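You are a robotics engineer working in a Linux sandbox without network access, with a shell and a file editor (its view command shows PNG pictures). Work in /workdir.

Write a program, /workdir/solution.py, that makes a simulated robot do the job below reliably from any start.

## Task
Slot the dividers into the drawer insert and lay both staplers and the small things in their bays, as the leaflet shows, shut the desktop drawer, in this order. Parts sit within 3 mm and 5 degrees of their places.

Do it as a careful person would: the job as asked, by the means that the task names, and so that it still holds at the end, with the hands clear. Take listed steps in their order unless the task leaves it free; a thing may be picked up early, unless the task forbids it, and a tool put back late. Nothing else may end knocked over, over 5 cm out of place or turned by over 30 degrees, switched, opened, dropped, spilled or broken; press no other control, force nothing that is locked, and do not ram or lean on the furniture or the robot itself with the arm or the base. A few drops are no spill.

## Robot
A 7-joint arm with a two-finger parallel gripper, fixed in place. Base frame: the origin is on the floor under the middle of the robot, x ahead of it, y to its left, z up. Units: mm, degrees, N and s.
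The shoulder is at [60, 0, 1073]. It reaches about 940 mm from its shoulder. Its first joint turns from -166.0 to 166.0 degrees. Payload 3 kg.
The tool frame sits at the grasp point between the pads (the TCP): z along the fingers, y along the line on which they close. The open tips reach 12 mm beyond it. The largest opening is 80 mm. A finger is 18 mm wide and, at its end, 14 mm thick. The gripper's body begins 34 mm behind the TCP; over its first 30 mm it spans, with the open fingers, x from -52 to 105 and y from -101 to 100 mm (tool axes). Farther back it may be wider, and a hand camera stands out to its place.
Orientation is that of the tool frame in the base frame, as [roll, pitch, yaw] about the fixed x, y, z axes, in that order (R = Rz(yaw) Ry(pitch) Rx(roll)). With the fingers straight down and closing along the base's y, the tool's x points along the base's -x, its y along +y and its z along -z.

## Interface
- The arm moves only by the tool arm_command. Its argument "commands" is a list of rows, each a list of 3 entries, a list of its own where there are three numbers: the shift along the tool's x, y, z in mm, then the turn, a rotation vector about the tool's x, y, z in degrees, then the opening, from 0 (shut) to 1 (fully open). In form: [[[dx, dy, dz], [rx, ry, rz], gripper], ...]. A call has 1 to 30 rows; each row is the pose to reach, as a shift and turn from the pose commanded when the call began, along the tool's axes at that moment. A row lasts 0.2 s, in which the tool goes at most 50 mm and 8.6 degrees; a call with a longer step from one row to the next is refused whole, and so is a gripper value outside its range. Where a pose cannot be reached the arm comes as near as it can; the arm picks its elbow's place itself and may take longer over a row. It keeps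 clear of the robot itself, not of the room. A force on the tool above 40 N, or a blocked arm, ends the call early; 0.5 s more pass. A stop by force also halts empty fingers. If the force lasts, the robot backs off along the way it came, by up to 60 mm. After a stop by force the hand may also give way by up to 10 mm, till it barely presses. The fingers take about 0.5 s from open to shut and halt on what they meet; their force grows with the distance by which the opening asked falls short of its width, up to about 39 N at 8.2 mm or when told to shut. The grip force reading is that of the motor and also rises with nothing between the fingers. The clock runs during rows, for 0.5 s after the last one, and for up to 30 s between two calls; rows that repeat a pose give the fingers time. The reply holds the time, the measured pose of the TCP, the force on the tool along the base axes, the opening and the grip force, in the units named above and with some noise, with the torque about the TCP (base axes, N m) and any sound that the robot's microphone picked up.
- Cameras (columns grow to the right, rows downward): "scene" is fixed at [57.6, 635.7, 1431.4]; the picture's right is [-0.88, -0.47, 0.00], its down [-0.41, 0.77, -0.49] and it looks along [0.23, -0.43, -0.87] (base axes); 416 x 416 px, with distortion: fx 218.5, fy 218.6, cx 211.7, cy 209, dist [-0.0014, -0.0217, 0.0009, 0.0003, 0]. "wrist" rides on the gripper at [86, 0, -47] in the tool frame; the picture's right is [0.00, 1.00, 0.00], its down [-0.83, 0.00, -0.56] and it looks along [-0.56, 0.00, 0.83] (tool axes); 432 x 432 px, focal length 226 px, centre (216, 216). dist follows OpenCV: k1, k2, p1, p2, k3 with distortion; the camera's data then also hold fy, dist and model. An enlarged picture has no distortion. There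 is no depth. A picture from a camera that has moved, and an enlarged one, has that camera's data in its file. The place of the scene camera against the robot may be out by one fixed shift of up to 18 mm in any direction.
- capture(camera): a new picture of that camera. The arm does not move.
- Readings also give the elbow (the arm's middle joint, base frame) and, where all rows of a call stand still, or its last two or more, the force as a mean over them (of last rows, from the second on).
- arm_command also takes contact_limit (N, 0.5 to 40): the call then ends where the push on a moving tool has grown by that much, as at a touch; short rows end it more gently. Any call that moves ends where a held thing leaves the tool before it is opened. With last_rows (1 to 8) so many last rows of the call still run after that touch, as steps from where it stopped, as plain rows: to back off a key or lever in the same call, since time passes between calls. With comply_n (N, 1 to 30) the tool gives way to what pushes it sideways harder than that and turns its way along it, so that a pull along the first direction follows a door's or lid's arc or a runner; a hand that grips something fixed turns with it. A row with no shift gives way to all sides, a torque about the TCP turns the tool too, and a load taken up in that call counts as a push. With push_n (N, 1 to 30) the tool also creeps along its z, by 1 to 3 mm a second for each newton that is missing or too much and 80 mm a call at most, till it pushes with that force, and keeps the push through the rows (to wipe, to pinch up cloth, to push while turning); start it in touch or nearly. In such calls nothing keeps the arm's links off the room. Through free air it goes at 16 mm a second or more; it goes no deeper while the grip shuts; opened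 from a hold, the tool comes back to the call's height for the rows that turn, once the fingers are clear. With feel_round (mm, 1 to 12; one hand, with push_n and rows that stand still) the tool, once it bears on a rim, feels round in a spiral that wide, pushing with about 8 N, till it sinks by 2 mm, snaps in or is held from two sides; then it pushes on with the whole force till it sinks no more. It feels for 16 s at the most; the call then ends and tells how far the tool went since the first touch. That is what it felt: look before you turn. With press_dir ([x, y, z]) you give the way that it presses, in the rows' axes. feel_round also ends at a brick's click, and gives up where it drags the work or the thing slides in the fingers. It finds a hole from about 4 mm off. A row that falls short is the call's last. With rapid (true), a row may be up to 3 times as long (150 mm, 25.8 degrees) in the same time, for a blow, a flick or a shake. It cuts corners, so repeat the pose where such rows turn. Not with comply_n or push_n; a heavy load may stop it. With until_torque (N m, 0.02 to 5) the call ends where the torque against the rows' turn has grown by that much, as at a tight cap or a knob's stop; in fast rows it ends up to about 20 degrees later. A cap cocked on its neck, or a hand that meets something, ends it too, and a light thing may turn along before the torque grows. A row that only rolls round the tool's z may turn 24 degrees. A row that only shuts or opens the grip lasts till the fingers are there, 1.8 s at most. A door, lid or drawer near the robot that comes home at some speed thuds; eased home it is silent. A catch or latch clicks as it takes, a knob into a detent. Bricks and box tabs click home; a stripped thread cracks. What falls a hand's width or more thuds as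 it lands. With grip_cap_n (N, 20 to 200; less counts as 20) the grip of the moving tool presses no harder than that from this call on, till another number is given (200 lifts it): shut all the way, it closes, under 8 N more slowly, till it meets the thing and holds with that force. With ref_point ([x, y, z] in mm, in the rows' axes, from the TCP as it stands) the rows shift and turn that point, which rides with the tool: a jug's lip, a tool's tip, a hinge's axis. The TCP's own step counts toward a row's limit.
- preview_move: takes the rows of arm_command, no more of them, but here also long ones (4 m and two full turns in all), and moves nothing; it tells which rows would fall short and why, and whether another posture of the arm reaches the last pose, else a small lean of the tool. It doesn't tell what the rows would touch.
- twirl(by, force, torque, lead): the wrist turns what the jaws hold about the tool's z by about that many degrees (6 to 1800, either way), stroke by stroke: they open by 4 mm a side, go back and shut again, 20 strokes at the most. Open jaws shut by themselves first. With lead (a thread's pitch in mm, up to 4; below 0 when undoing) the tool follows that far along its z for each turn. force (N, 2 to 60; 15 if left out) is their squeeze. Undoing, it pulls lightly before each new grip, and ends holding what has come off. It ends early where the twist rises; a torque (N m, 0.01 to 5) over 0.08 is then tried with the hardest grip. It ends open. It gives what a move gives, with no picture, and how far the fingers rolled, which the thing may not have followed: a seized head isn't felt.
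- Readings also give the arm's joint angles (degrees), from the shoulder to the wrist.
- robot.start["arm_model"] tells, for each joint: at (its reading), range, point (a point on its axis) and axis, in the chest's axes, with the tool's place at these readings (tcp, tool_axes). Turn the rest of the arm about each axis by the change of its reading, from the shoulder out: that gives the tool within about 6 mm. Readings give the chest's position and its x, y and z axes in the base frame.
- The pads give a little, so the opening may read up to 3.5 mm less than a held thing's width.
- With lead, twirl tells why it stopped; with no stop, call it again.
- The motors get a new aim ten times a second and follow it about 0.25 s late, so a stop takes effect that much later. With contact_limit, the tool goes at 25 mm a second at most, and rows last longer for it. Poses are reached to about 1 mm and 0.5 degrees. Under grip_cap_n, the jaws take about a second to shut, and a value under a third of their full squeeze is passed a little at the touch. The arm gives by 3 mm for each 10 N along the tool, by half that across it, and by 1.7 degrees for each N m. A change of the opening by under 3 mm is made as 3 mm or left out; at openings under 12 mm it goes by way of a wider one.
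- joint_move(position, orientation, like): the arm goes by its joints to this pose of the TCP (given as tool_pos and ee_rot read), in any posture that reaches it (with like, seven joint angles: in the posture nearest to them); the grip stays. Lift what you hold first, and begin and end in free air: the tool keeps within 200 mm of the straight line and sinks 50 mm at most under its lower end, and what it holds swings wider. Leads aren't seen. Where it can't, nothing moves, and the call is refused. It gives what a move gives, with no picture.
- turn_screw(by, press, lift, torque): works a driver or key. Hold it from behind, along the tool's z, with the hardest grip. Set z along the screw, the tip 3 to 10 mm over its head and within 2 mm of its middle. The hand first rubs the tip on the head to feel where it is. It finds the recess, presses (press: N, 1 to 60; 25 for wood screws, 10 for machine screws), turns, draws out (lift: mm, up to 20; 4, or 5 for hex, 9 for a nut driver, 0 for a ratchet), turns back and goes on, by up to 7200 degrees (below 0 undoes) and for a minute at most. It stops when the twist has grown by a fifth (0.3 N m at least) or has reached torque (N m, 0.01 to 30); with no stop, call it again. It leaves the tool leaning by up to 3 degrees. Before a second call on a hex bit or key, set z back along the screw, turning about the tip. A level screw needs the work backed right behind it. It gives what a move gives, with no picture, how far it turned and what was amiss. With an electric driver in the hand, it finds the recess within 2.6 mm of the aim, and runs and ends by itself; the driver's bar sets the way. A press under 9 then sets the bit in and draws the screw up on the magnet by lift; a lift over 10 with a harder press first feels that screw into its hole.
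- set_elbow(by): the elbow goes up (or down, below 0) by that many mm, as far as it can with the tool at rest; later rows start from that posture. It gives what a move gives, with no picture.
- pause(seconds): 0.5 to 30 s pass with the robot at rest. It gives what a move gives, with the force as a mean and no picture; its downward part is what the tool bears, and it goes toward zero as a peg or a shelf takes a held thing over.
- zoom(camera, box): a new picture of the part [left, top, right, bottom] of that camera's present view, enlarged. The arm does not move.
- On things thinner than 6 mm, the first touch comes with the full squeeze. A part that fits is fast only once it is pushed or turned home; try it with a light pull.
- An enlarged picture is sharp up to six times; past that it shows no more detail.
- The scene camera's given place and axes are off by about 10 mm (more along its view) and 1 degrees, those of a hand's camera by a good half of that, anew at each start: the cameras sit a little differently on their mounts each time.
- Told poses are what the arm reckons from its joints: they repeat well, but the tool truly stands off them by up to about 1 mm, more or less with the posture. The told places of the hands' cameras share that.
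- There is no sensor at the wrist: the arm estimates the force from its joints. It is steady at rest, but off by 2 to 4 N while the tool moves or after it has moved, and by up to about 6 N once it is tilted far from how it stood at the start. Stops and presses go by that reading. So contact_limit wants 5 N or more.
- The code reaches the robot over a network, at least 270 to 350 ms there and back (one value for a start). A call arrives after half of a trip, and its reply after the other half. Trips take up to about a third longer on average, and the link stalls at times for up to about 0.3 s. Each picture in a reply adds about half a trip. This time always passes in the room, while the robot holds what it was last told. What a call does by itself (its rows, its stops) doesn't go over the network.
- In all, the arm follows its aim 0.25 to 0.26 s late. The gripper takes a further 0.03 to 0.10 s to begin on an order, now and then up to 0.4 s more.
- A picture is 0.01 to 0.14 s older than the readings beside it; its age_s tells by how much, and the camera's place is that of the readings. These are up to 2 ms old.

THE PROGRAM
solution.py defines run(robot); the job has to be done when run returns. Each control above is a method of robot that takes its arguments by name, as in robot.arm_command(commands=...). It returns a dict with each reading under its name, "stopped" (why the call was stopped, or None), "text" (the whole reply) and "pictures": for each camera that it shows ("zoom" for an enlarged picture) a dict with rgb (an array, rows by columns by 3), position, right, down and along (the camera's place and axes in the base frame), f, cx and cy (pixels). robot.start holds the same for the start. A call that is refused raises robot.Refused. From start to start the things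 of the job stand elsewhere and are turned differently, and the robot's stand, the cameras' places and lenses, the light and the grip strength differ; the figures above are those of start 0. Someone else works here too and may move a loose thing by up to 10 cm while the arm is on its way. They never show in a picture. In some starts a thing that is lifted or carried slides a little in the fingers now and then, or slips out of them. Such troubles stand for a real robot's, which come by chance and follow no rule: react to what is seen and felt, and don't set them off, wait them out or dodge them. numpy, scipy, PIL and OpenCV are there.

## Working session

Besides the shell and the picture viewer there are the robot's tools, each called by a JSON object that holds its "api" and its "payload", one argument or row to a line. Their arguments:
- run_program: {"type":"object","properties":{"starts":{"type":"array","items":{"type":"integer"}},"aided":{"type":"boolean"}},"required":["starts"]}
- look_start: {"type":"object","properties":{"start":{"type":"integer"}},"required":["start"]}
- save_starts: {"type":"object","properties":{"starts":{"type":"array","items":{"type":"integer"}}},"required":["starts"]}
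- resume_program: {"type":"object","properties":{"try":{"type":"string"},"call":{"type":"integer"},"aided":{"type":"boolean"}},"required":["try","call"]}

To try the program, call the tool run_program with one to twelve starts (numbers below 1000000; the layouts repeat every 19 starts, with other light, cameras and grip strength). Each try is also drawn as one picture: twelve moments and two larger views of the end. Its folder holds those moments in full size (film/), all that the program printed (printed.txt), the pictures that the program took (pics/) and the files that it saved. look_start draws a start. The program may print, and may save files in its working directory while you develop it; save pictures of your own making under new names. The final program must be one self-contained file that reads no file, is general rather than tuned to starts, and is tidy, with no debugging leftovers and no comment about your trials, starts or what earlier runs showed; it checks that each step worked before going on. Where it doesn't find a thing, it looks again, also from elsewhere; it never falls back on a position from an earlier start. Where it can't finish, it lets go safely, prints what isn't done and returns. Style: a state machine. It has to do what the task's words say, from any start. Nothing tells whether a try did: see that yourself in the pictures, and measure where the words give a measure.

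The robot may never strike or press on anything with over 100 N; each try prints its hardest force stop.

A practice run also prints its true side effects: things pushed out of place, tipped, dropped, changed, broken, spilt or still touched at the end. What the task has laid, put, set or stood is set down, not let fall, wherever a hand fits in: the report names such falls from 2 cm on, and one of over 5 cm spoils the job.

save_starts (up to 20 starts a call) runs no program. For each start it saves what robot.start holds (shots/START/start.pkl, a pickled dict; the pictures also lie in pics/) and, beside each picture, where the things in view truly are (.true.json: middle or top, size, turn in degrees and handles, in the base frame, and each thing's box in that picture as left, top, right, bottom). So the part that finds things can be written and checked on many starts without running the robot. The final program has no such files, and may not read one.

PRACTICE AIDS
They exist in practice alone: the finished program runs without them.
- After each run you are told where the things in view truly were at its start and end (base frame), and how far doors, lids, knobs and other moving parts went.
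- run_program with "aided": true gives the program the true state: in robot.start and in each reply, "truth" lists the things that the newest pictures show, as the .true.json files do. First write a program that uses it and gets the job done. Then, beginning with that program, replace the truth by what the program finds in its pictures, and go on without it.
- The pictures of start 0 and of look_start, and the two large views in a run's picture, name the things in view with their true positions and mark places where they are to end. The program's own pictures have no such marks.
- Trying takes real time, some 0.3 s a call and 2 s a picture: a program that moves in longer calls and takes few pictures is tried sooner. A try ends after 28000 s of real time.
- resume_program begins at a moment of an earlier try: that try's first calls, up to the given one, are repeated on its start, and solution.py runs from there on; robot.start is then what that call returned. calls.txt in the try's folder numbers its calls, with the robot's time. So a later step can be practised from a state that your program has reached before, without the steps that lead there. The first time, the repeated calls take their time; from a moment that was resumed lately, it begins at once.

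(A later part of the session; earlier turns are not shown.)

View /workdir/tmp/m.png

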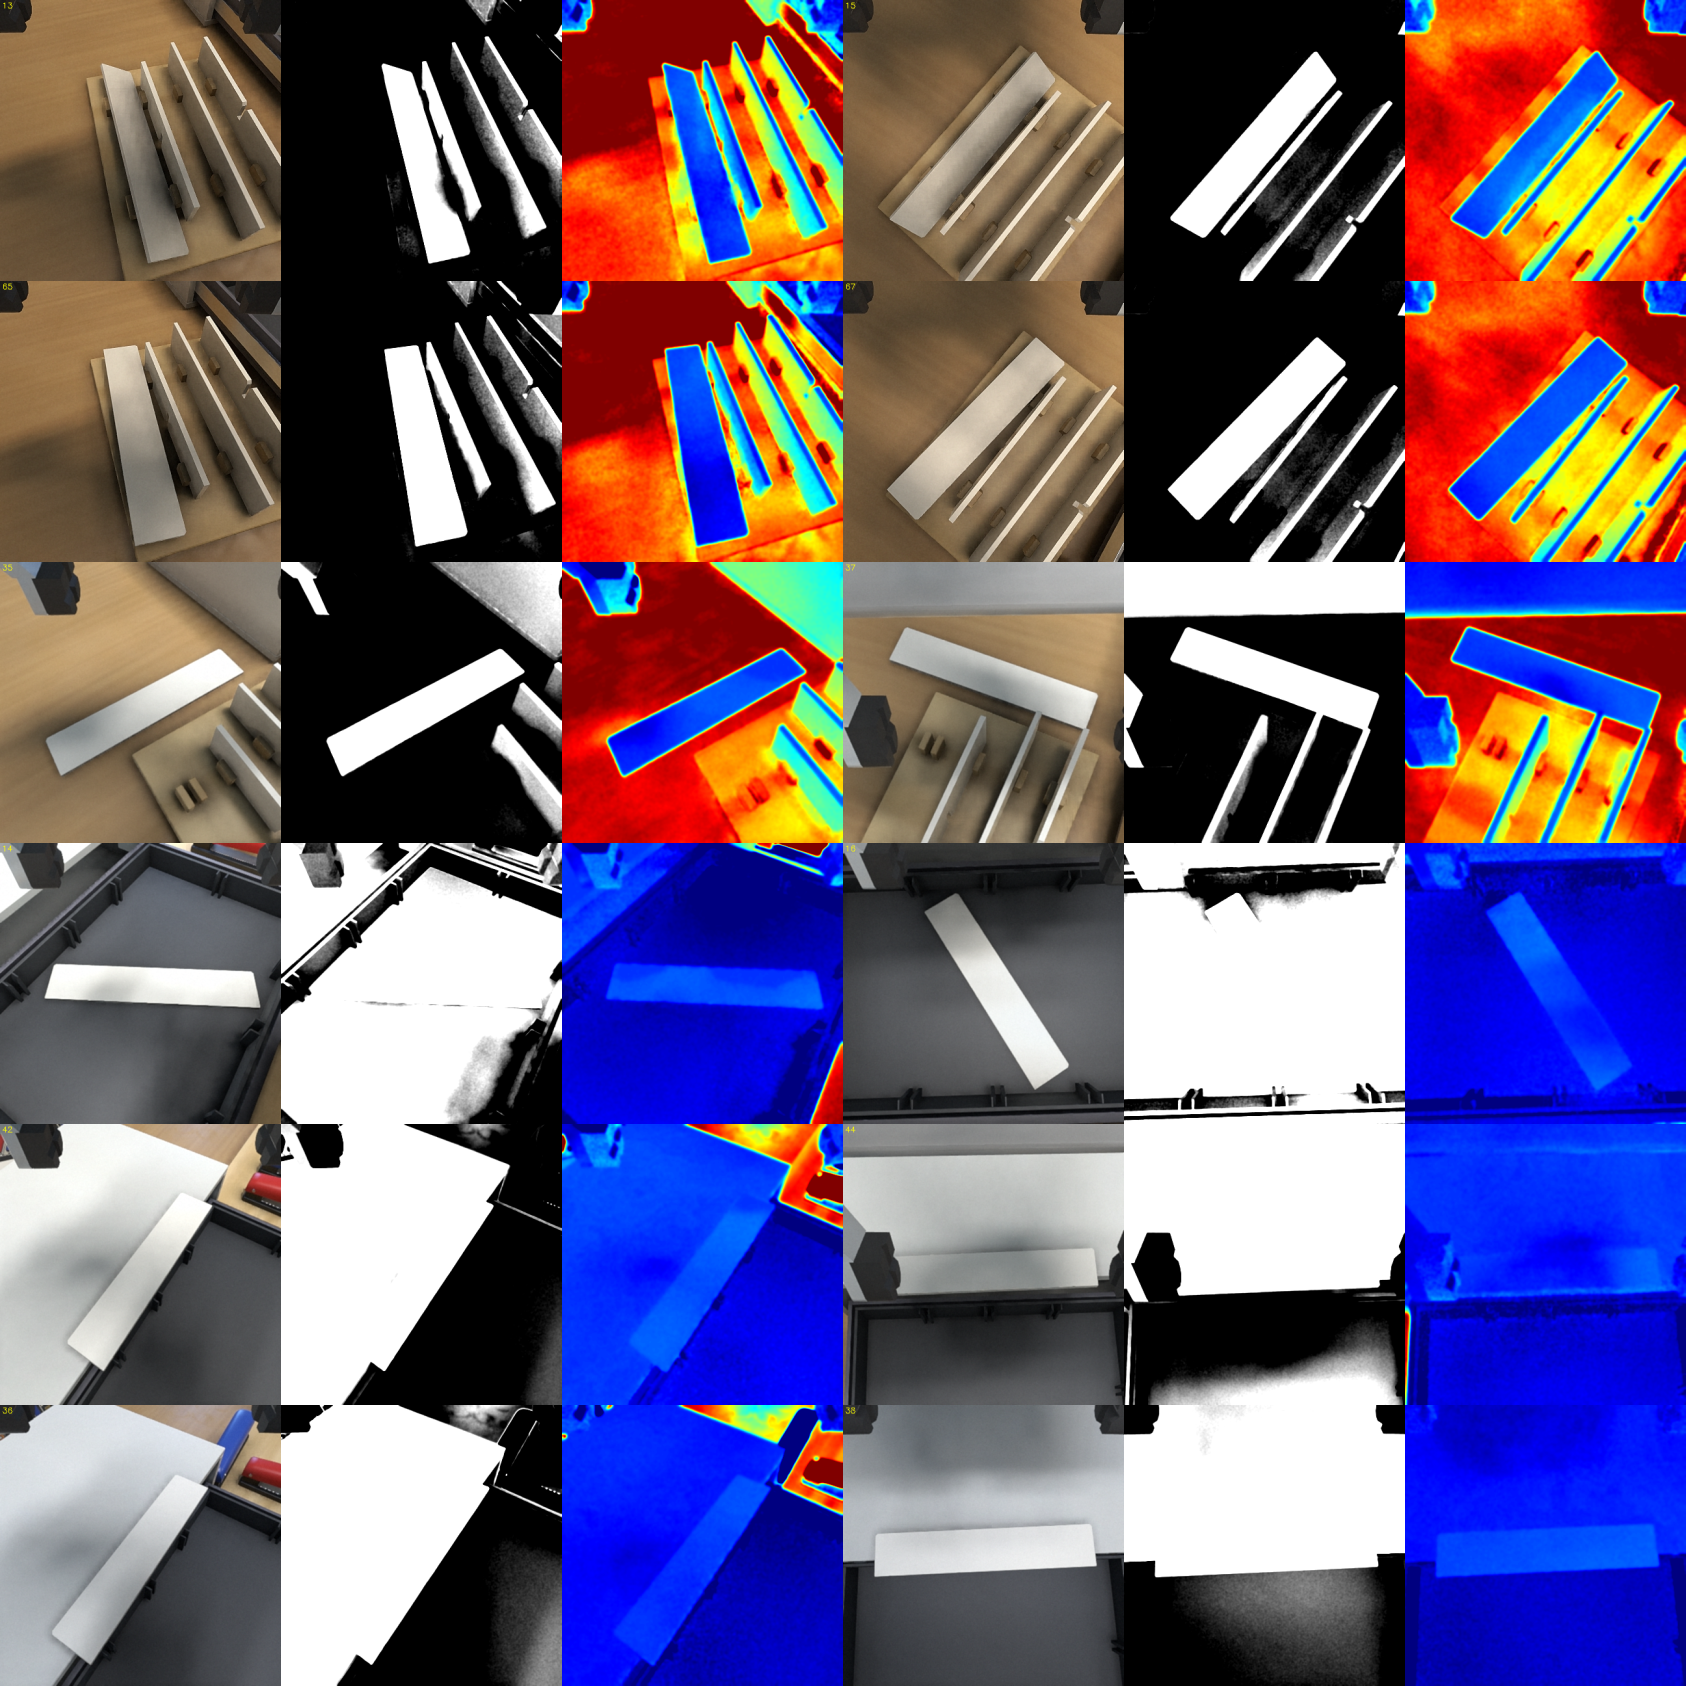

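```bash
cd /workdir && ls && wc -l src/* dev/* && cat src/10_geometry.py src/20_model.py
```

```text
__pycache__
dev
pics
runs
shots
solution.py
src
start0
tmp
  117 src/10_geometry.py
  128 src/20_model.py
  363 src/30_vision.py
  119 src/40_arm.py
   24 dev/ba.py
   66 dev/base.py
   73 dev/base2.py
   73 dev/exp1.py
  127 dev/exp_full.py
    6 dev/exp_head.py
   41 dev/exp_head2.py
   12 dev/ld.py
    2 dev/mk.sh
   14 dev/mont.py
   28 dev/rec.py
   29 dev/sift_ba.py
   11 dev/slips.py
   56 dev/t.py
   39 dev/xsec.py
 1328 total
import itertools
import math
from dataclasses import dataclass, field

import cv2
import numpy as np
from scipy.spatial import ConvexHull
from scipy.spatial.transform import Rotation

# ---------------------------------------------------------------------------------------
# Geometry. A pose is a 4x4 matrix; a box is the 4x4 matrix that maps the cube [-1, 1]^3
# onto it. Lengths are in mm, angles in degrees.
# ---------------------------------------------------------------------------------------

inv = np.linalg.inv
norm = np.linalg.norm
UP = np.array([0.0, 0.0, 1.0])
CUBE = np.array(list(itertools.product((-1.0, 1.0), repeat=3)))
NO_BOXES = np.zeros((0, 4, 4))


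def pose(rotation, position):
    out = np.eye(4)
    out[:3, :3], out[:3, 3] = rotation, position
    return out


def shift(x=0.0, y=0.0, z=0.0):
    return pose(np.eye(3), (x, y, z))


def turn(axes, angles):
    return pose(Rotation.from_euler(axes, angles, degrees=True).as_matrix(), 0.0)


def twist(values):
    """Poses from rows of shift and rotation vector."""
    values = np.array(values, float)
    out = np.zeros(values.shape[:-1] + (4, 4))
    out[..., :3, :3] = Rotation.from_rotvec(values[..., 3:], degrees=True).as_matrix()
    out[..., :3, 3], out[..., 3, 3] = values[..., :3], 1.0
    return out


def rotvec(frame):
    return Rotation.from_matrix(frame[:3, :3]).as_rotvec(degrees=True)


def apply(frame, points):
    moved = np.asarray(points, float) @ np.swapaxes(frame[..., :3, :3], -1, -2)
    return moved + (frame[..., None, :3, 3] if np.ndim(points) > 1 else frame[..., :3, 3])


def unit(vectors):
    return vectors / np.maximum(norm(vectors, axis=-1, keepdims=True), 1e-9)


def wrap(angle):
    return (angle + 180.0) % 360.0 - 180.0


def bearing(vector):
    return np.degrees(np.arctan2(vector[..., 1], vector[..., 0]))


def angle_between(a, b):
    return math.degrees(math.acos(np.clip(unit(a) @ unit(b), -1.0, 1.0)))


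def down(heading, pitch=0.0, roll=0.0):
    """Fingers down, camera looking towards heading; pitch swings the fingers that way."""
    return turn("ZXY", (heading, roll, 180.0 - pitch))


def box(x0, x1, y0, y1, z0, z1):
    low, high = np.array([x0, y0, z0], float), np.array([x1, y1, z1], float)
    return pose(np.diag(abs(high - low) / 2), (low + high) / 2)


def block(x, y, z):
    return box(-x / 2, x / 2, -y / 2, y / 2, -z / 2, z / 2)


def gaps(movers, fixed, far=12.0):
    """Distance (a lower bound, at most far; below 0 inside) of each mover to the fixed boxes."""
    flat = movers.reshape(-1, 4, 4)
    out = np.full(len(flat), far)
    for other in fixed:
        sides = unit(other[:3, :3].T)
        apart = flat[:, :3, 3] - other[:3, 3]
        rough = (abs(apart @ sides.T) - abs(sides @ flat[:, :3, :3]).sum(-1)
                 - norm(other[:3, :3], axis=0)).max(1)
        near = np.flatnonzero(rough < out)
        if not len(near):
            continue
        spans = flat[near, :3, :3]
        own = unit(spans.transpose(0, 2, 1))
        crossed = np.cross(own[:, :, None], sides).reshape(-1, 9, 3) + 1e-6 * sides[0]
        axes = np.concatenate([own, unit(crossed)], axis=1)
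        fine = (abs(axes @ apart[near, :, None])[..., 0] - abs(axes @ spans).sum(-1)
                - abs(axes @ other[:3, :3]).sum(-1)).max(1)
        out[near] = np.minimum(out[near], np.maximum(rough[near], fine))
    return out.reshape(movers.shape[:-2])


def hidden(eye, points, boxes, slack=1.5):
    """Which points lie behind one of the boxes as seen from eye."""
    if not len(boxes):
        return np.zeros(len(points), bool)
    into = inv(boxes)
    start = apply(into, eye)[:, None]
    run = apply(into, points + slack * unit(eye - points)) - start + 1e-9
    first, second = (-1 - start) / run, (1 - start) / run
    enter, leave = np.minimum(first, second).max(-1), np.maximum(first, second).min(-1)
    return ((enter < leave) & (enter < 1) & (enter > 0)).any(0)


# ---------------------------------------------------------------------------------------
# The shapes of the hand, the furniture and the parts. Furniture frames have their origin on
# the floor, x to the right and y to the back.
# ---------------------------------------------------------------------------------------

TIP = 12.0
DESK_TOP, BASE_TOP, POST_TOP, FLOOR, RIM, UNIT_TOP = 740.0, 748.0, 760.0, 763.0, 793.0, 844.0
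INNER_X, INNER_Y = 143.0, 93.0
SLOTS = (-72.0, -2.0, 70.0)


def hand_boxes(opening):
    """Both pads, the rest of the fingers, then body, wrist and camera, in the tool frame."""
    layers = ((9.0, 15.2, -6.5, TIP), (10.0, 17.5, -11.0, -6.5),
              (10.5, 21.0, -17.0, -11.0), (10.5, 26.5, -34.0, -17.0))
    fingers = [box(-wide, wide, side * opening / 2, side * (opening / 2 + thick), z0, z1)
               for wide, thick, z0, z1 in layers for side in (-1, 1)]
    return np.array(fingers + [
        box(-23, 23, -101, 101, -42, -34), box(-31, 31, -103, 103, -105, -42),
        box(-52, -28, -16, 16, -95, -34), box(-50, 50, -50, 50, -260, -105),
        box(70, 106, -24, 24, -80, -37)])


def walls(x, y, thick, z0, z1):
    return [b for s in (-1, 1) for b in (
        box(s * x, s * (x + thick), -y - thick, y + thick, z0, z1),
        box(-x, x, s * y, s * (y + thick), z0, z1))]


def loop(x0, x1, y0, y1, z):
    """Directed edges round a level rectangle that is lighter than what surrounds it."""
    corners = np.array([(x0, y0, z), (x1, y0, z), (x1, y1, z), (x0, y1, z)], float)
    return np.stack([corners, np.roll(corners, -1, 0)], axis=1)


UNIT_BOXES = np.array([box(-165, 165, 96, 320, DESK_TOP, UNIT_TOP)])
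DRAWER_BOXES = np.array(walls(148, 98, 5, DESK_TOP, 796) + [
    box(-162, 162, -121, -105, DESK_TOP, 841), box(-56, 56, -146, -121, 796, 808)])
INSERT_BOXES = np.array(
    walls(INNER_X, INNER_Y, 3, FLOOR, RIM) + [box(-146, 146, -96, 96, DESK_TOP, FLOOR)]
    + [box(x - 5.6, x + 5.6, s * 86, s * INNER_Y, FLOOR, RIM) for x in SLOTS for s in (-1, 1)]
    + [box(136, INNER_X, -5.6, 5.6, FLOOR, RIM)])


def solid(points):
    """Mesh of a convex body: for each edge its two ends and the normals to its left and right."""
    hull = ConvexHull(points)
    sides = {}
    for corners, normal in zip(hull.simplices, hull.equations[:, :3]):
        a, b, c = points[corners]
        order = corners if np.cross(b - a, c - a) @ normal > 0 else corners[::-1]
        sides.update({(i, j): normal for i, j in zip(order, np.roll(order, -1))})
    return np.array([(points[i], points[j], normal, sides[j, i]) for (i, j), normal in sides.items()
                     if i < j and normal @ sides[j, i] < 0.99999])


def patch(corners):
    """Mesh of a flat patch of another colour; its corners run clockwise as seen from outside."""
    corners = np.array(corners, float)
    normal = unit(np.cross(corners[2] - corners[1], corners[1] - corners[0]))
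    return np.array([(a, b, normal, np.zeros(3)) for a, b in zip(corners, np.roll(corners, -1, 0))])


def circle(radius, z, count):
    angles = np.arange(count) * 2 * math.pi / count
    return np.c_[radius * np.cos(angles), radius * np.sin(angles), np.full(count, z)]


def shell(sections, profile):
    """Points of a cover from cross-sections (y, half width, bottom, top) of one profile."""
    return np.array([(side * across * half, y, low + up * (high - low))
                     for y, half, low, high in sections for across, up in profile for side in (-1, 1)])


def prism(half, outline):
    return np.array([(side * half, y, z) for y, z in outline for side in (-1, 1)], float)


@dataclass(eq=False)
class Part:
    """A thing to fit: x across, y along, z up from its middle. place is in the insert's frame."""
    name: str
    kind: str
    colour: str
    size: tuple
    mesh: np.ndarray
    place: np.ndarray
    twins: tuple = (np.eye(4),)
    pose: np.ndarray = None

    @property
    def box(self):
        return block(*self.size)


def make_parts():
    """The parts in the order of the leaflet's steps, each with the place that it shows."""
    def divider(name, length, place, twins):
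        size = (4, length, 36)
        return Part(name, "divider", "cream", size, solid(CUBE * size / 2), shift(z=FLOOR + 18) @ place, twins)

    def thing(name, kind, size, mesh, place, twins=(np.eye(4),)):
        return Part(name, kind, name.split()[0], size, mesh, shift(z=FLOOR + size[2] / 2) @ place, twins)

    cover = solid(shell(
        [(-76.5, 15, -4, 7), (-72.5, 15, -3, 13), (-33, 15.3, -0.3, 21), (18, 16, 3.5, 26.5),
         (58, 16.7, 7, 27.5), (67.7, 16.5, 9, 23.3), (72.5, 7.5, 10, 22)],
        [(1, 0), (1, 0.25), (0.9, 0.68), (0.6, 0.9), (0.2, 1)]))
    roll = np.concatenate([solid(np.vstack([circle(23.7, -9.7, 24), circle(23.7, 9.7, 24)])),
                           patch(circle(15, 9.7, 16)[::-1]), patch(circle(15, -9.7, 16))])
    wedge = solid(prism(13.3, [(-26, -16), (-26.5, 0.7), (24.7, 16.7), (26.3, -16)]))
    carton = np.concatenate([solid(CUBE * (18, 30.8, 10.7)), patch(
        [(-18, -30.8, 10.7), (-18, -8, 10.7), (18, -8, 10.7), (18, -30.8, 10.7)])])
    either_end = (np.eye(4), turn("z", 180))
    any_way = either_end + (turn("x", 180), turn("y", 180))
    all_round = tuple(turn("xz", (flip, spin)) for flip in (0, 180) for spin in range(0, 360, 15))
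    return [
        divider("first plain divider", 185, shift(SLOTS[0]), any_way),
        divider("second plain divider", 185, shift(SLOTS[1]), any_way),
        divider("notched divider", 185, shift(SLOTS[2]), either_end),
        divider("short divider", 142, shift(71.5) @ turn("z", -90), (np.eye(4),)),
        thing("red stapler", "stapler", (36, 152, 51), cover, shift(-108.5) @ turn("z", 180)),
        thing("blue stapler", "stapler", (36, 152, 51), cover, shift(-37) @ turn("z", 180)),
        thing("orange tape roll", "tape", (48, 48, 19), roll, shift(107.5, -47.5), all_round),
        thing("green staple remover", "remover", (28, 54, 35), wedge, shift(34, 47.5)),
        thing("yellow staple refill", "refill", (36, 62, 22), carton, shift(34, -47.5))]
```

```bash
cd /workdir && cat src/30_vision.py
```

```text
# ---------------------------------------------------------------------------------------
# Seeing
# ---------------------------------------------------------------------------------------

def ramp(values, low, high):
    return np.clip((values - low) / (high - low), 0.0, 1.0)


def sample(image, pixels):
    """Bilinear values at an array of pixel positions; 0 outside the image."""
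    x, y = pixels[..., 0], pixels[..., 1]
    rows, columns = image.shape[:2]
    inside = (x >= 0) & (y >= 0) & (x < columns - 1) & (y < rows - 1)
    x, y = np.where(inside, x, 0.0), np.where(inside, y, 0.0)
    i, j = y.astype(int), x.astype(int)
    a, b = y - i, x - j
    return inside * ((image[i, j] * (1 - b) + image[i, j + 1] * b) * (1 - a)
                     + (image[i + 1, j] * (1 - b) + image[i + 1, j + 1] * b) * a)


@dataclass
class Lens:
    """What is learnt about a camera: its offset from the told pose, and its colour cast."""
    mount: np.ndarray = field(default_factory=lambda: np.eye(4))
    gains: np.ndarray = field(default_factory=lambda: np.ones(3))


class View:
    """A picture with its camera, and the hand as far as it stands in the way."""

    def __init__(self, picture, lens, hand=NO_BOXES):
        axes = np.array([picture["right"], picture["down"], picture["along"]], float).T
        self.told = pose(Rotation.from_matrix(axes).as_matrix(), picture["position"])
        self.lens, self.hand, self.focal = lens, hand, float(picture["f"])
        self.centre = np.array([picture["cx"], picture["cy"]], float) - 0.5
        rgb = np.asarray(picture["rgb"], np.float32)
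        if picture.get("dist") is not None:
            matrix = np.array([[self.focal, 0, self.centre[0]], [0, self.focal, self.centre[1]], UP])
            rgb = cv2.undistort(rgb, matrix, np.array(picture["dist"], float))
        self.rgb = cv2.GaussianBlur(rgb, (0, 0), 0.8)
        self.maps = {}

    @property
    def camera(self):
        return self.told @ self.lens.mount

    def pixels(self, local):
        return local[..., :2] / np.maximum(local[..., 2:], 5.0) * self.focal + self.centre

    def project(self, points):
        return self.pixels(apply(inv(self.camera), points))

    def shows(self, points, screens=NO_BOXES, border=4):
        pixels = self.project(points)
        inside = ((pixels > border) & (pixels < np.array(self.rgb.shape[1::-1]) - 1 - border)).all(-1)
        return inside & ~hidden(self.camera[:3, 3], points, np.concatenate([self.hand, screens]))

    def map(self, kind):
        if kind not in self.maps:
            self.maps[kind] = colour_map(self.rgb * self.lens.gains.astype(np.float32), kind)
        return self.maps[kind]


def colour_map(rgb, kind):
    """How much each pixel looks like the given kind of surface, from 0 to about 1."""
    red, green, blue = np.moveaxis(rgb, -1, 0)
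    light = rgb.mean(-1)
    a, b = (red - green) / (red + green + 20), (green - blue) / (green + blue + 20)
    wood = ramp(a + b, 0.10, 0.18)
    level = np.average(light, weights=wood + 1e-6)
    return {
        "light": lambda: light / 60,
        "pale": lambda: rgb.min(-1) / 80,
        "wood": lambda: wood,
        "dark": lambda: (1 - wood) * ramp(light / level, 0.95, 0.7) * (light > 1),
        "white": lambda: (1 - wood) * ramp(light / level, 1.0, 1.25),
        "cream": lambda: ramp(np.hypot(a, b), 0.11, 0.05) * ramp(light / level, 0.55, 0.85),
        "red": lambda: ramp(a - 0.7 * np.maximum(b, 0), 0.06, 0.32),
        "blue": lambda: ramp(-b, 0.04, 0.22) * ramp(a - b, -0.1, 0.0),
        "green": lambda: ramp(np.minimum(b, 0) - a, 0.02, 0.18),
        "orange": lambda: (ramp(a + 0.6 * b, 0.22, 0.40) * ramp(a - 0.33 * b, 0.0, 0.03)
                           * ramp(b - 0.6 * a, 0.0, 0.05)),
        "yellow": lambda: ramp(b - a, 0.10, 0.32) * ramp(a - 0.42 * b, 0.0, -0.03),
    }[kind]()


def edge_samples(view, frame, edges, screens, spacing=4.0):
    """Visible points along directed edges, and the image normals towards the darker side."""
    to_camera = inv(view.camera) @ frame
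    ends = view.pixels(apply(to_camera, edges))
    counts = np.clip(norm(ends[:, 1] - ends[:, 0], axis=1) / spacing, 1, 120).astype(int)
    which = np.repeat(np.arange(len(edges)), counts)
    share = np.array([(k + 0.5) / n for n in counts for k in range(n)])[:, None]
    along = (edges[:, 1] - edges[:, 0])[which]
    points = edges[which, 0] + share * along
    ahead = unit(view.pixels(apply(to_camera, points + unit(along)))
                 - view.pixels(apply(to_camera, points)))
    seen = view.shows(apply(frame, points), screens)
    return points[seen], (ahead[:, ::-1] * (-1, 1))[seen]


def nearest_steps(image, pixels, normals, reach):
    """Offset (pixels) and strength of the best fall of the image along each normal."""
    span = int(min(reach.max(), 40)) + 2
    offsets = np.arange(-span - 1, span + 2)
    spots = pixels[:, None] + offsets[:, None] * normals[:, None]
    profile = sample(image, np.clip(spots, 0, np.array(image.shape[::-1]) - 1.01))
    fall, offsets = (profile[:, :-2] - profile[:, 2:]) / 2, offsets[1:-1]
    peak = (fall[:, 1:-1] >= fall[:, :-2]) & (fall[:, 1:-1] > fall[:, 2:])
    closeness = np.maximum(1 - (offsets[1:-1] / (reach[:, None] + 1)) ** 2, 0)
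    merit = peak * fall[:, 1:-1] * closeness
    rows, best = np.arange(len(fall)), merit.argmax(1) + 1
    before, top, after = fall[rows, best - 1], fall[rows, best], fall[rows, best + 1]
    fraction = np.clip(0.5 * (after - before) / np.maximum(2 * top - before - after, 1e-6), -1, 1)
    return offsets[best] + fraction, np.where(merit.max(1) > 0, top, 0.0)


@dataclass
class Fit:
    pose: np.ndarray
    support: float = 0.0
    count: int = 0


def fit_edges(views, outline, frame, slack, reaches, screens=NO_BOXES, mount_slack=None, noise=1.0):
    """Move frame until its outline lies on the edges in the views.

    outline(view, frame) gives directed edges by kind of colour map. slack says how far each of
    the frame's six freedoms may be off; with mount_slack the camera's mount is adjusted as well.
    """
    lens = views[0].lens
    first_frame, first_mount = frame, lens.mount
    scale = np.r_[slack, np.zeros(6) if mount_slack is None else mount_slack]
    basis = np.diag(scale)[scale > 0]
    values = np.zeros(len(basis))

    def unpack(trial):
        change = trial @ basis
        return first_frame @ twist(change[:6]), first_mount @ twist(change[6:])

    def misses(trial, matches):
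        body, mount = unpack(trial)
        return np.concatenate([
            ((view.pixels(apply(inv(view.told @ mount) @ body, points)) - found) * normals).sum(1)
            for view, points, found, normals in matches])

    for reach in reaches:
        matches, strengths, sizes = [], [], []
        for view, kind, edges in [(v, *item) for v in views for item in outline(v, frame).items()]:
            points, normals = edge_samples(view, frame, edges, screens)
            if len(points):
                local = apply(inv(view.camera) @ frame, points)
                pixels, size = view.pixels(local), local[:, 2] / view.focal
                offset, strength = nearest_steps(
                    view.map(kind), pixels, normals, np.maximum(reach / size, 2.0))
                matches.append((view, points, pixels + offset[:, None] * normals, normals))
                strengths.append(strength)
                sizes.append(size)
        if not matches:
            return Fit(first_frame)
        trust, size = ramp(np.concatenate(strengths), 0.015, 0.05), np.concatenate(sizes)
        for spread in (reach, reach / 2, reach / 4, reach / 4):
            miss = misses(values, matches) * size
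            slope = np.array([misses(values + step, matches) * size - miss
                              for step in 1e-3 * np.eye(len(values))]).T / 1e-3
            weighted = slope.T * trust / (noise + noise * (miss / spread) ** 2) ** 2
            values -= np.linalg.solve(weighted @ slope + np.eye(len(values)), weighted @ miss + values)
        frame, lens.mount = unpack(values)
    close = abs(misses(values, matches)) * size < np.maximum(1.0, size)
    return Fit(frame, float(np.mean(close & (trust > 0.3))), len(close))


def climb(score, start, spread, rounds=10, crowd=200):
    """The pose near start with the best score, by random search that narrows round by round."""
    chance = np.random.default_rng(0)
    mean, cover = np.zeros(6), np.diag(np.square(spread, dtype=float))
    best, best_score = mean, -np.inf
    for _ in range(rounds):
        trials = np.vstack([best, mean, chance.multivariate_normal(mean, cover, crowd)])
        scores = score(start @ twist(trials))
        elite = trials[np.argsort(-scores)[:crowd // 8]]
        best, best_score = elite[0], scores.max()
        cover = 0.15 * cover + 0.85 * (elite - mean).T @ (elite - mean) / len(elite)
        mean = elite.mean(0)
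    return start @ twist(best), float(best_score)


def lattice(xs, ys, z):
    return np.array([(x, y, z) for x in xs for y in ys], float)


DRAWER_PATTERN = (
    ("dark", lattice((-145, -120, 0, 120, 145), (-75, -50, 0, 70, 93), RIM)),
    ("white", lattice((-158, -130, 0, 130, 158), (103, 130, 210, 300), UNIT_TOP)),
    ("wood", np.vstack([lattice((-150, -75, 0, 75, 150), (-113,), 841),
                        lattice((-185, 185), (-90, -30, 30), RIM),
                        lattice((-215, 215), (150, 250), UNIT_TOP)])))


def spot_drawer(view):
    """Rough pose of the open drawer, a dark tray before a white unit on wood, and its score."""
    def score(frames):
        to_camera = inv(view.camera) @ frames
        return np.prod([sample(view.map(kind), view.pixels(apply(to_camera, points))).mean(-1)
                        for kind, points in DRAWER_PATTERN], axis=0)

    places = [(x, y) for x in range(-300, 901, 25) for y in range(-900, 901, 25)
              if 300 < math.hypot(x, y) < 950]
    frames = [twist([(x, y, 0, 0, 0, yaw) for x, y in places]) for yaw in range(0, 360, 10)]
    tops = np.array([group[score(group).argmax()] for group in frames])
    return max((climb(score, top, (15, 15, 0, 0, 0, 5)) for top in tops[np.argsort(-score(tops))[:3]]),
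               key=lambda found: found[1])


def insert_outline(view, frame):
    """The floor and the rim of the insert, both lighter than the walls between them."""
    floor = loop(-INNER_X, INNER_X, -INNER_Y, INNER_Y, FLOOR)
    rim = loop(-INNER_X, INNER_X, -INNER_Y, INNER_Y, RIM)[:, ::-1]
    eye = apply(inv(frame), view.camera[:3, 3])
    inward = np.cross(UP, unit(floor[:, 1] - floor[:, 0]))
    facing = ((eye - floor[:, 0]) * inward).sum(1) > 0.12 * (eye[2] - FLOOR)
    return {"light": np.concatenate([floor[facing], rim[facing]])}


def unit_outline(view, frame):
    return {"white": loop(-165, 165, 96, 320, UNIT_TOP)[[0, 1, 3]]}


def drawer_outline(view, frame):
    return {"wood": loop(-153, 153, -105, 96, 796)[[0, 1, 3], ::-1], **unit_outline(view, frame)}


def edge_sides(mesh, eye):
    """1 or -1 for the edges with the body's colour on their left or right only, else 0."""
    left, right = (eye @ mesh[:, k].T > (mesh[:, 0] * mesh[:, k]).sum(1) for k in (2, 3))
    return left.astype(int) - right


def silhouette(mesh, view, frame):
    sides = edge_sides(mesh, apply(inv(frame), view.camera[:3, 3]))
    return np.concatenate([mesh[sides > 0, :2], mesh[sides < 0, 1::-1]])


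def covered(view, boxes, grow=0):
    """Mask of the pixels in which the boxes show."""
    mask = np.zeros(view.rgb.shape[:2], np.uint8)
    grid = np.array(list(itertools.product(np.linspace(-1, 1, 5), repeat=3)))
    for local in apply(inv(view.camera) @ boxes, grid):
        pixels = view.pixels(local[local[:, 2] > 10]).round().astype(np.int32)
        if len(pixels):
            cv2.fillConvexPoly(mask, cv2.convexHull(pixels), 1)
    return cv2.dilate(mask, np.ones((2 * grow + 1,) * 2)) > 0


def enclosed(mesh, view, sums, frames, samples=10):
    """For each pose the sum of an image, given as running row sums, inside the mesh's outline."""
    to_camera = inv(view.camera) @ frames
    sides = edge_sides(mesh, inv(to_camera)[:, :3, 3])
    trial, edge = np.nonzero(sides)
    ends = view.pixels(apply(to_camera[trial], mesh[edge, :2]))
    run = ends[:, 1] - ends[:, 0]
    spots = ends[:, :1] + run[:, None] * ((np.arange(samples) + 0.5) / samples)[:, None]
    spots[..., 0] = np.clip(spots[..., 0] - 0.5, 0, sums.shape[1] - 1.01)
    return np.bincount(trial, -sides[trial, edge] * run[:, 1] * sample(sums, spots).mean(1), len(frames))


def blobs(view, part, screens):
    """Places at desk height where patches of the part's colour show, the largest first."""
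    mask = (view.map(part.colour) > 0.5) & ~covered(view, np.concatenate([view.hand, screens]), 1)
    _, _, stats, centres = cv2.connectedComponentsWithStats(mask.astype(np.uint8))
    rays = np.c_[(centres - view.centre) / view.focal, np.ones(len(centres))] @ view.camera[:3, :3].T
    depths = (DESK_TOP + 30 - view.camera[2, 3]) / np.minimum(rays[:, 2], -0.05)
    areas = stats[:, cv2.CC_STAT_AREA] * (depths / view.focal) ** 2
    least = 0.08 * part.size[1] * max(part.size[0], part.size[2])
    return [view.camera[:3, 3] + depths[i] * rays[i] for i in np.argsort(-areas) if i and areas[i] > least]


def lowest(part, frames):
    corners = part.mesh[:, 0] if part.kind in ("tape", "remover") else CUBE * part.size / 2
    return apply(frames, corners)[..., 2].min(-1)


class Match:
    """Scores poses of a part: its colour inside the outline counts for, any other against."""

    def __init__(self, part, views, near, screens):
        self.part, self.views, self.sums, self.areas = part, views, [], []
        for view in views:
            weight = (apply(inv(view.camera), near)[2] / view.focal) ** 2 / len(views)
            weight = weight * ~covered(view, np.concatenate([view.hand, screens]))
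            self.sums.append(np.cumsum(weight * (2 * view.map(part.colour) - 1), axis=1))
            self.areas.append(np.cumsum(weight, axis=1))

    def total(self, images, frames):
        return sum(enclosed(self.part.mesh, view, sums, frames) for view, sums in zip(self.views, images))

    def __call__(self, frames):
        sunk = np.maximum(DESK_TOP - 1 - lowest(self.part, frames), 0)
        return self.total(self.sums, frames) - 0.3 * self.part.size[1] * sunk

    def share(self, frame):
        """How much of the visible outline is filled with the part's colour."""
        return 0.5 + 0.5 * self.total(self.sums, frame[None])[0] / (self.total(self.areas, frame[None])[0] + 50)

    def search(self, near):
        """The best pose round near, trying each way in which the part can lie."""
        lies = {"divider": [(0, 0), (0, 55), (0, 90)], "tape": [(0, 0), (0, 60)]}.get(
            self.part.kind, [(0, 0), (0, 90), (0, -90), (0, 180)])
        found = []
        for lie in lies:
            starts = np.array([shift(*near) @ turn("xyz", (*lie, yaw)) for yaw in range(0, 360, 20)])
            offsets = twist([(*step, 0, 0, 0) for step in itertools.product((-12, 0, 12), repeat=3)])
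            trials = offsets @ starts[:, None]
            scores = self(trials.reshape(-1, 4, 4)).reshape(len(starts), -1)
            first = scores.max(1).argmax()
            for k in (first, (first + 9) % 18):
                frame, _ = climb(self, trials[k, scores[k].argmax()], (6, 8, 6, 5, 8, 10), 8, 120)
                frame, score = climb(self, frame, (2, 2, 2, 3, 6, 3), 8, 120)
                found.append((score * (1 + 0.03 * frame[2, 2]), frame))
        return max(found, key=lambda pair: pair[0])[1]


def crossing(views, part, near, screens):
    """Where the lines of sight to the part's colour meet, or None if no view shows it."""
    matrix, vector, seen = 0.002 * np.eye(3), 0.002 * near, False
    for view in views:
        spots = [spot for spot in blobs(view, part, screens) if norm(spot - near) < 130]
        if spots:
            ray = unit(spots[0] - view.camera[:3, 3])
            across = np.eye(3) - np.outer(ray, ray)
            matrix, vector, seen = matrix + across, vector + across @ spots[0], True
    return np.linalg.solve(matrix, vector) if seen else None


def part_outline(part):
    """A thing shows by its colour; of a divider the faces that look up are the lightest."""
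    def outline(view, frame):
        if part.kind != "divider":
            return {part.colour: silhouette(part.mesh, view, frame)}
        lit = part.mesh.copy()
        lit[:, 2:] *= (lit[:, 2:] @ frame[2, :3] > 0.4)[..., None]
        return {"pale": silhouette(lit, view, frame)}
    return outline




def fit_held(part, views, tool, hold):
    """The part's pose in the tool frame; between the pads it can only slide and swivel."""
    mesh = np.concatenate([apply(hold, part.mesh[:, :2]), part.mesh[:, 2:] @ hold[:3, :3].T], axis=1)
    thin = part.kind == "divider"

    def outline(view, frame):
        return {"pale" if thin else part.colour: silhouette(mesh, view, frame)}

    screens = tool @ box(-120, 14, -30, 30, -60, 90)[None] if thin else NO_BOXES
    fits = [fit_edges(views, outline, tool @ shift(z=sag) @ turn("y", swivel), (6, 0.5, 6, 0.5, 6, 0.5),
                      (8, 4, 2, 1, 0.5) if thin else (8, 4, 3, 2), screens, noise=0.1 if thin else 1.0)
            for sag, swivel in ((0, 0), (8, -8), (8, 8))]
    best = max(fits, key=lambda fit: fit.support + 0.03 * (fit is fits[0]))
    return Fit(inv(tool) @ best.pose @ hold, best.support, best.count)
```

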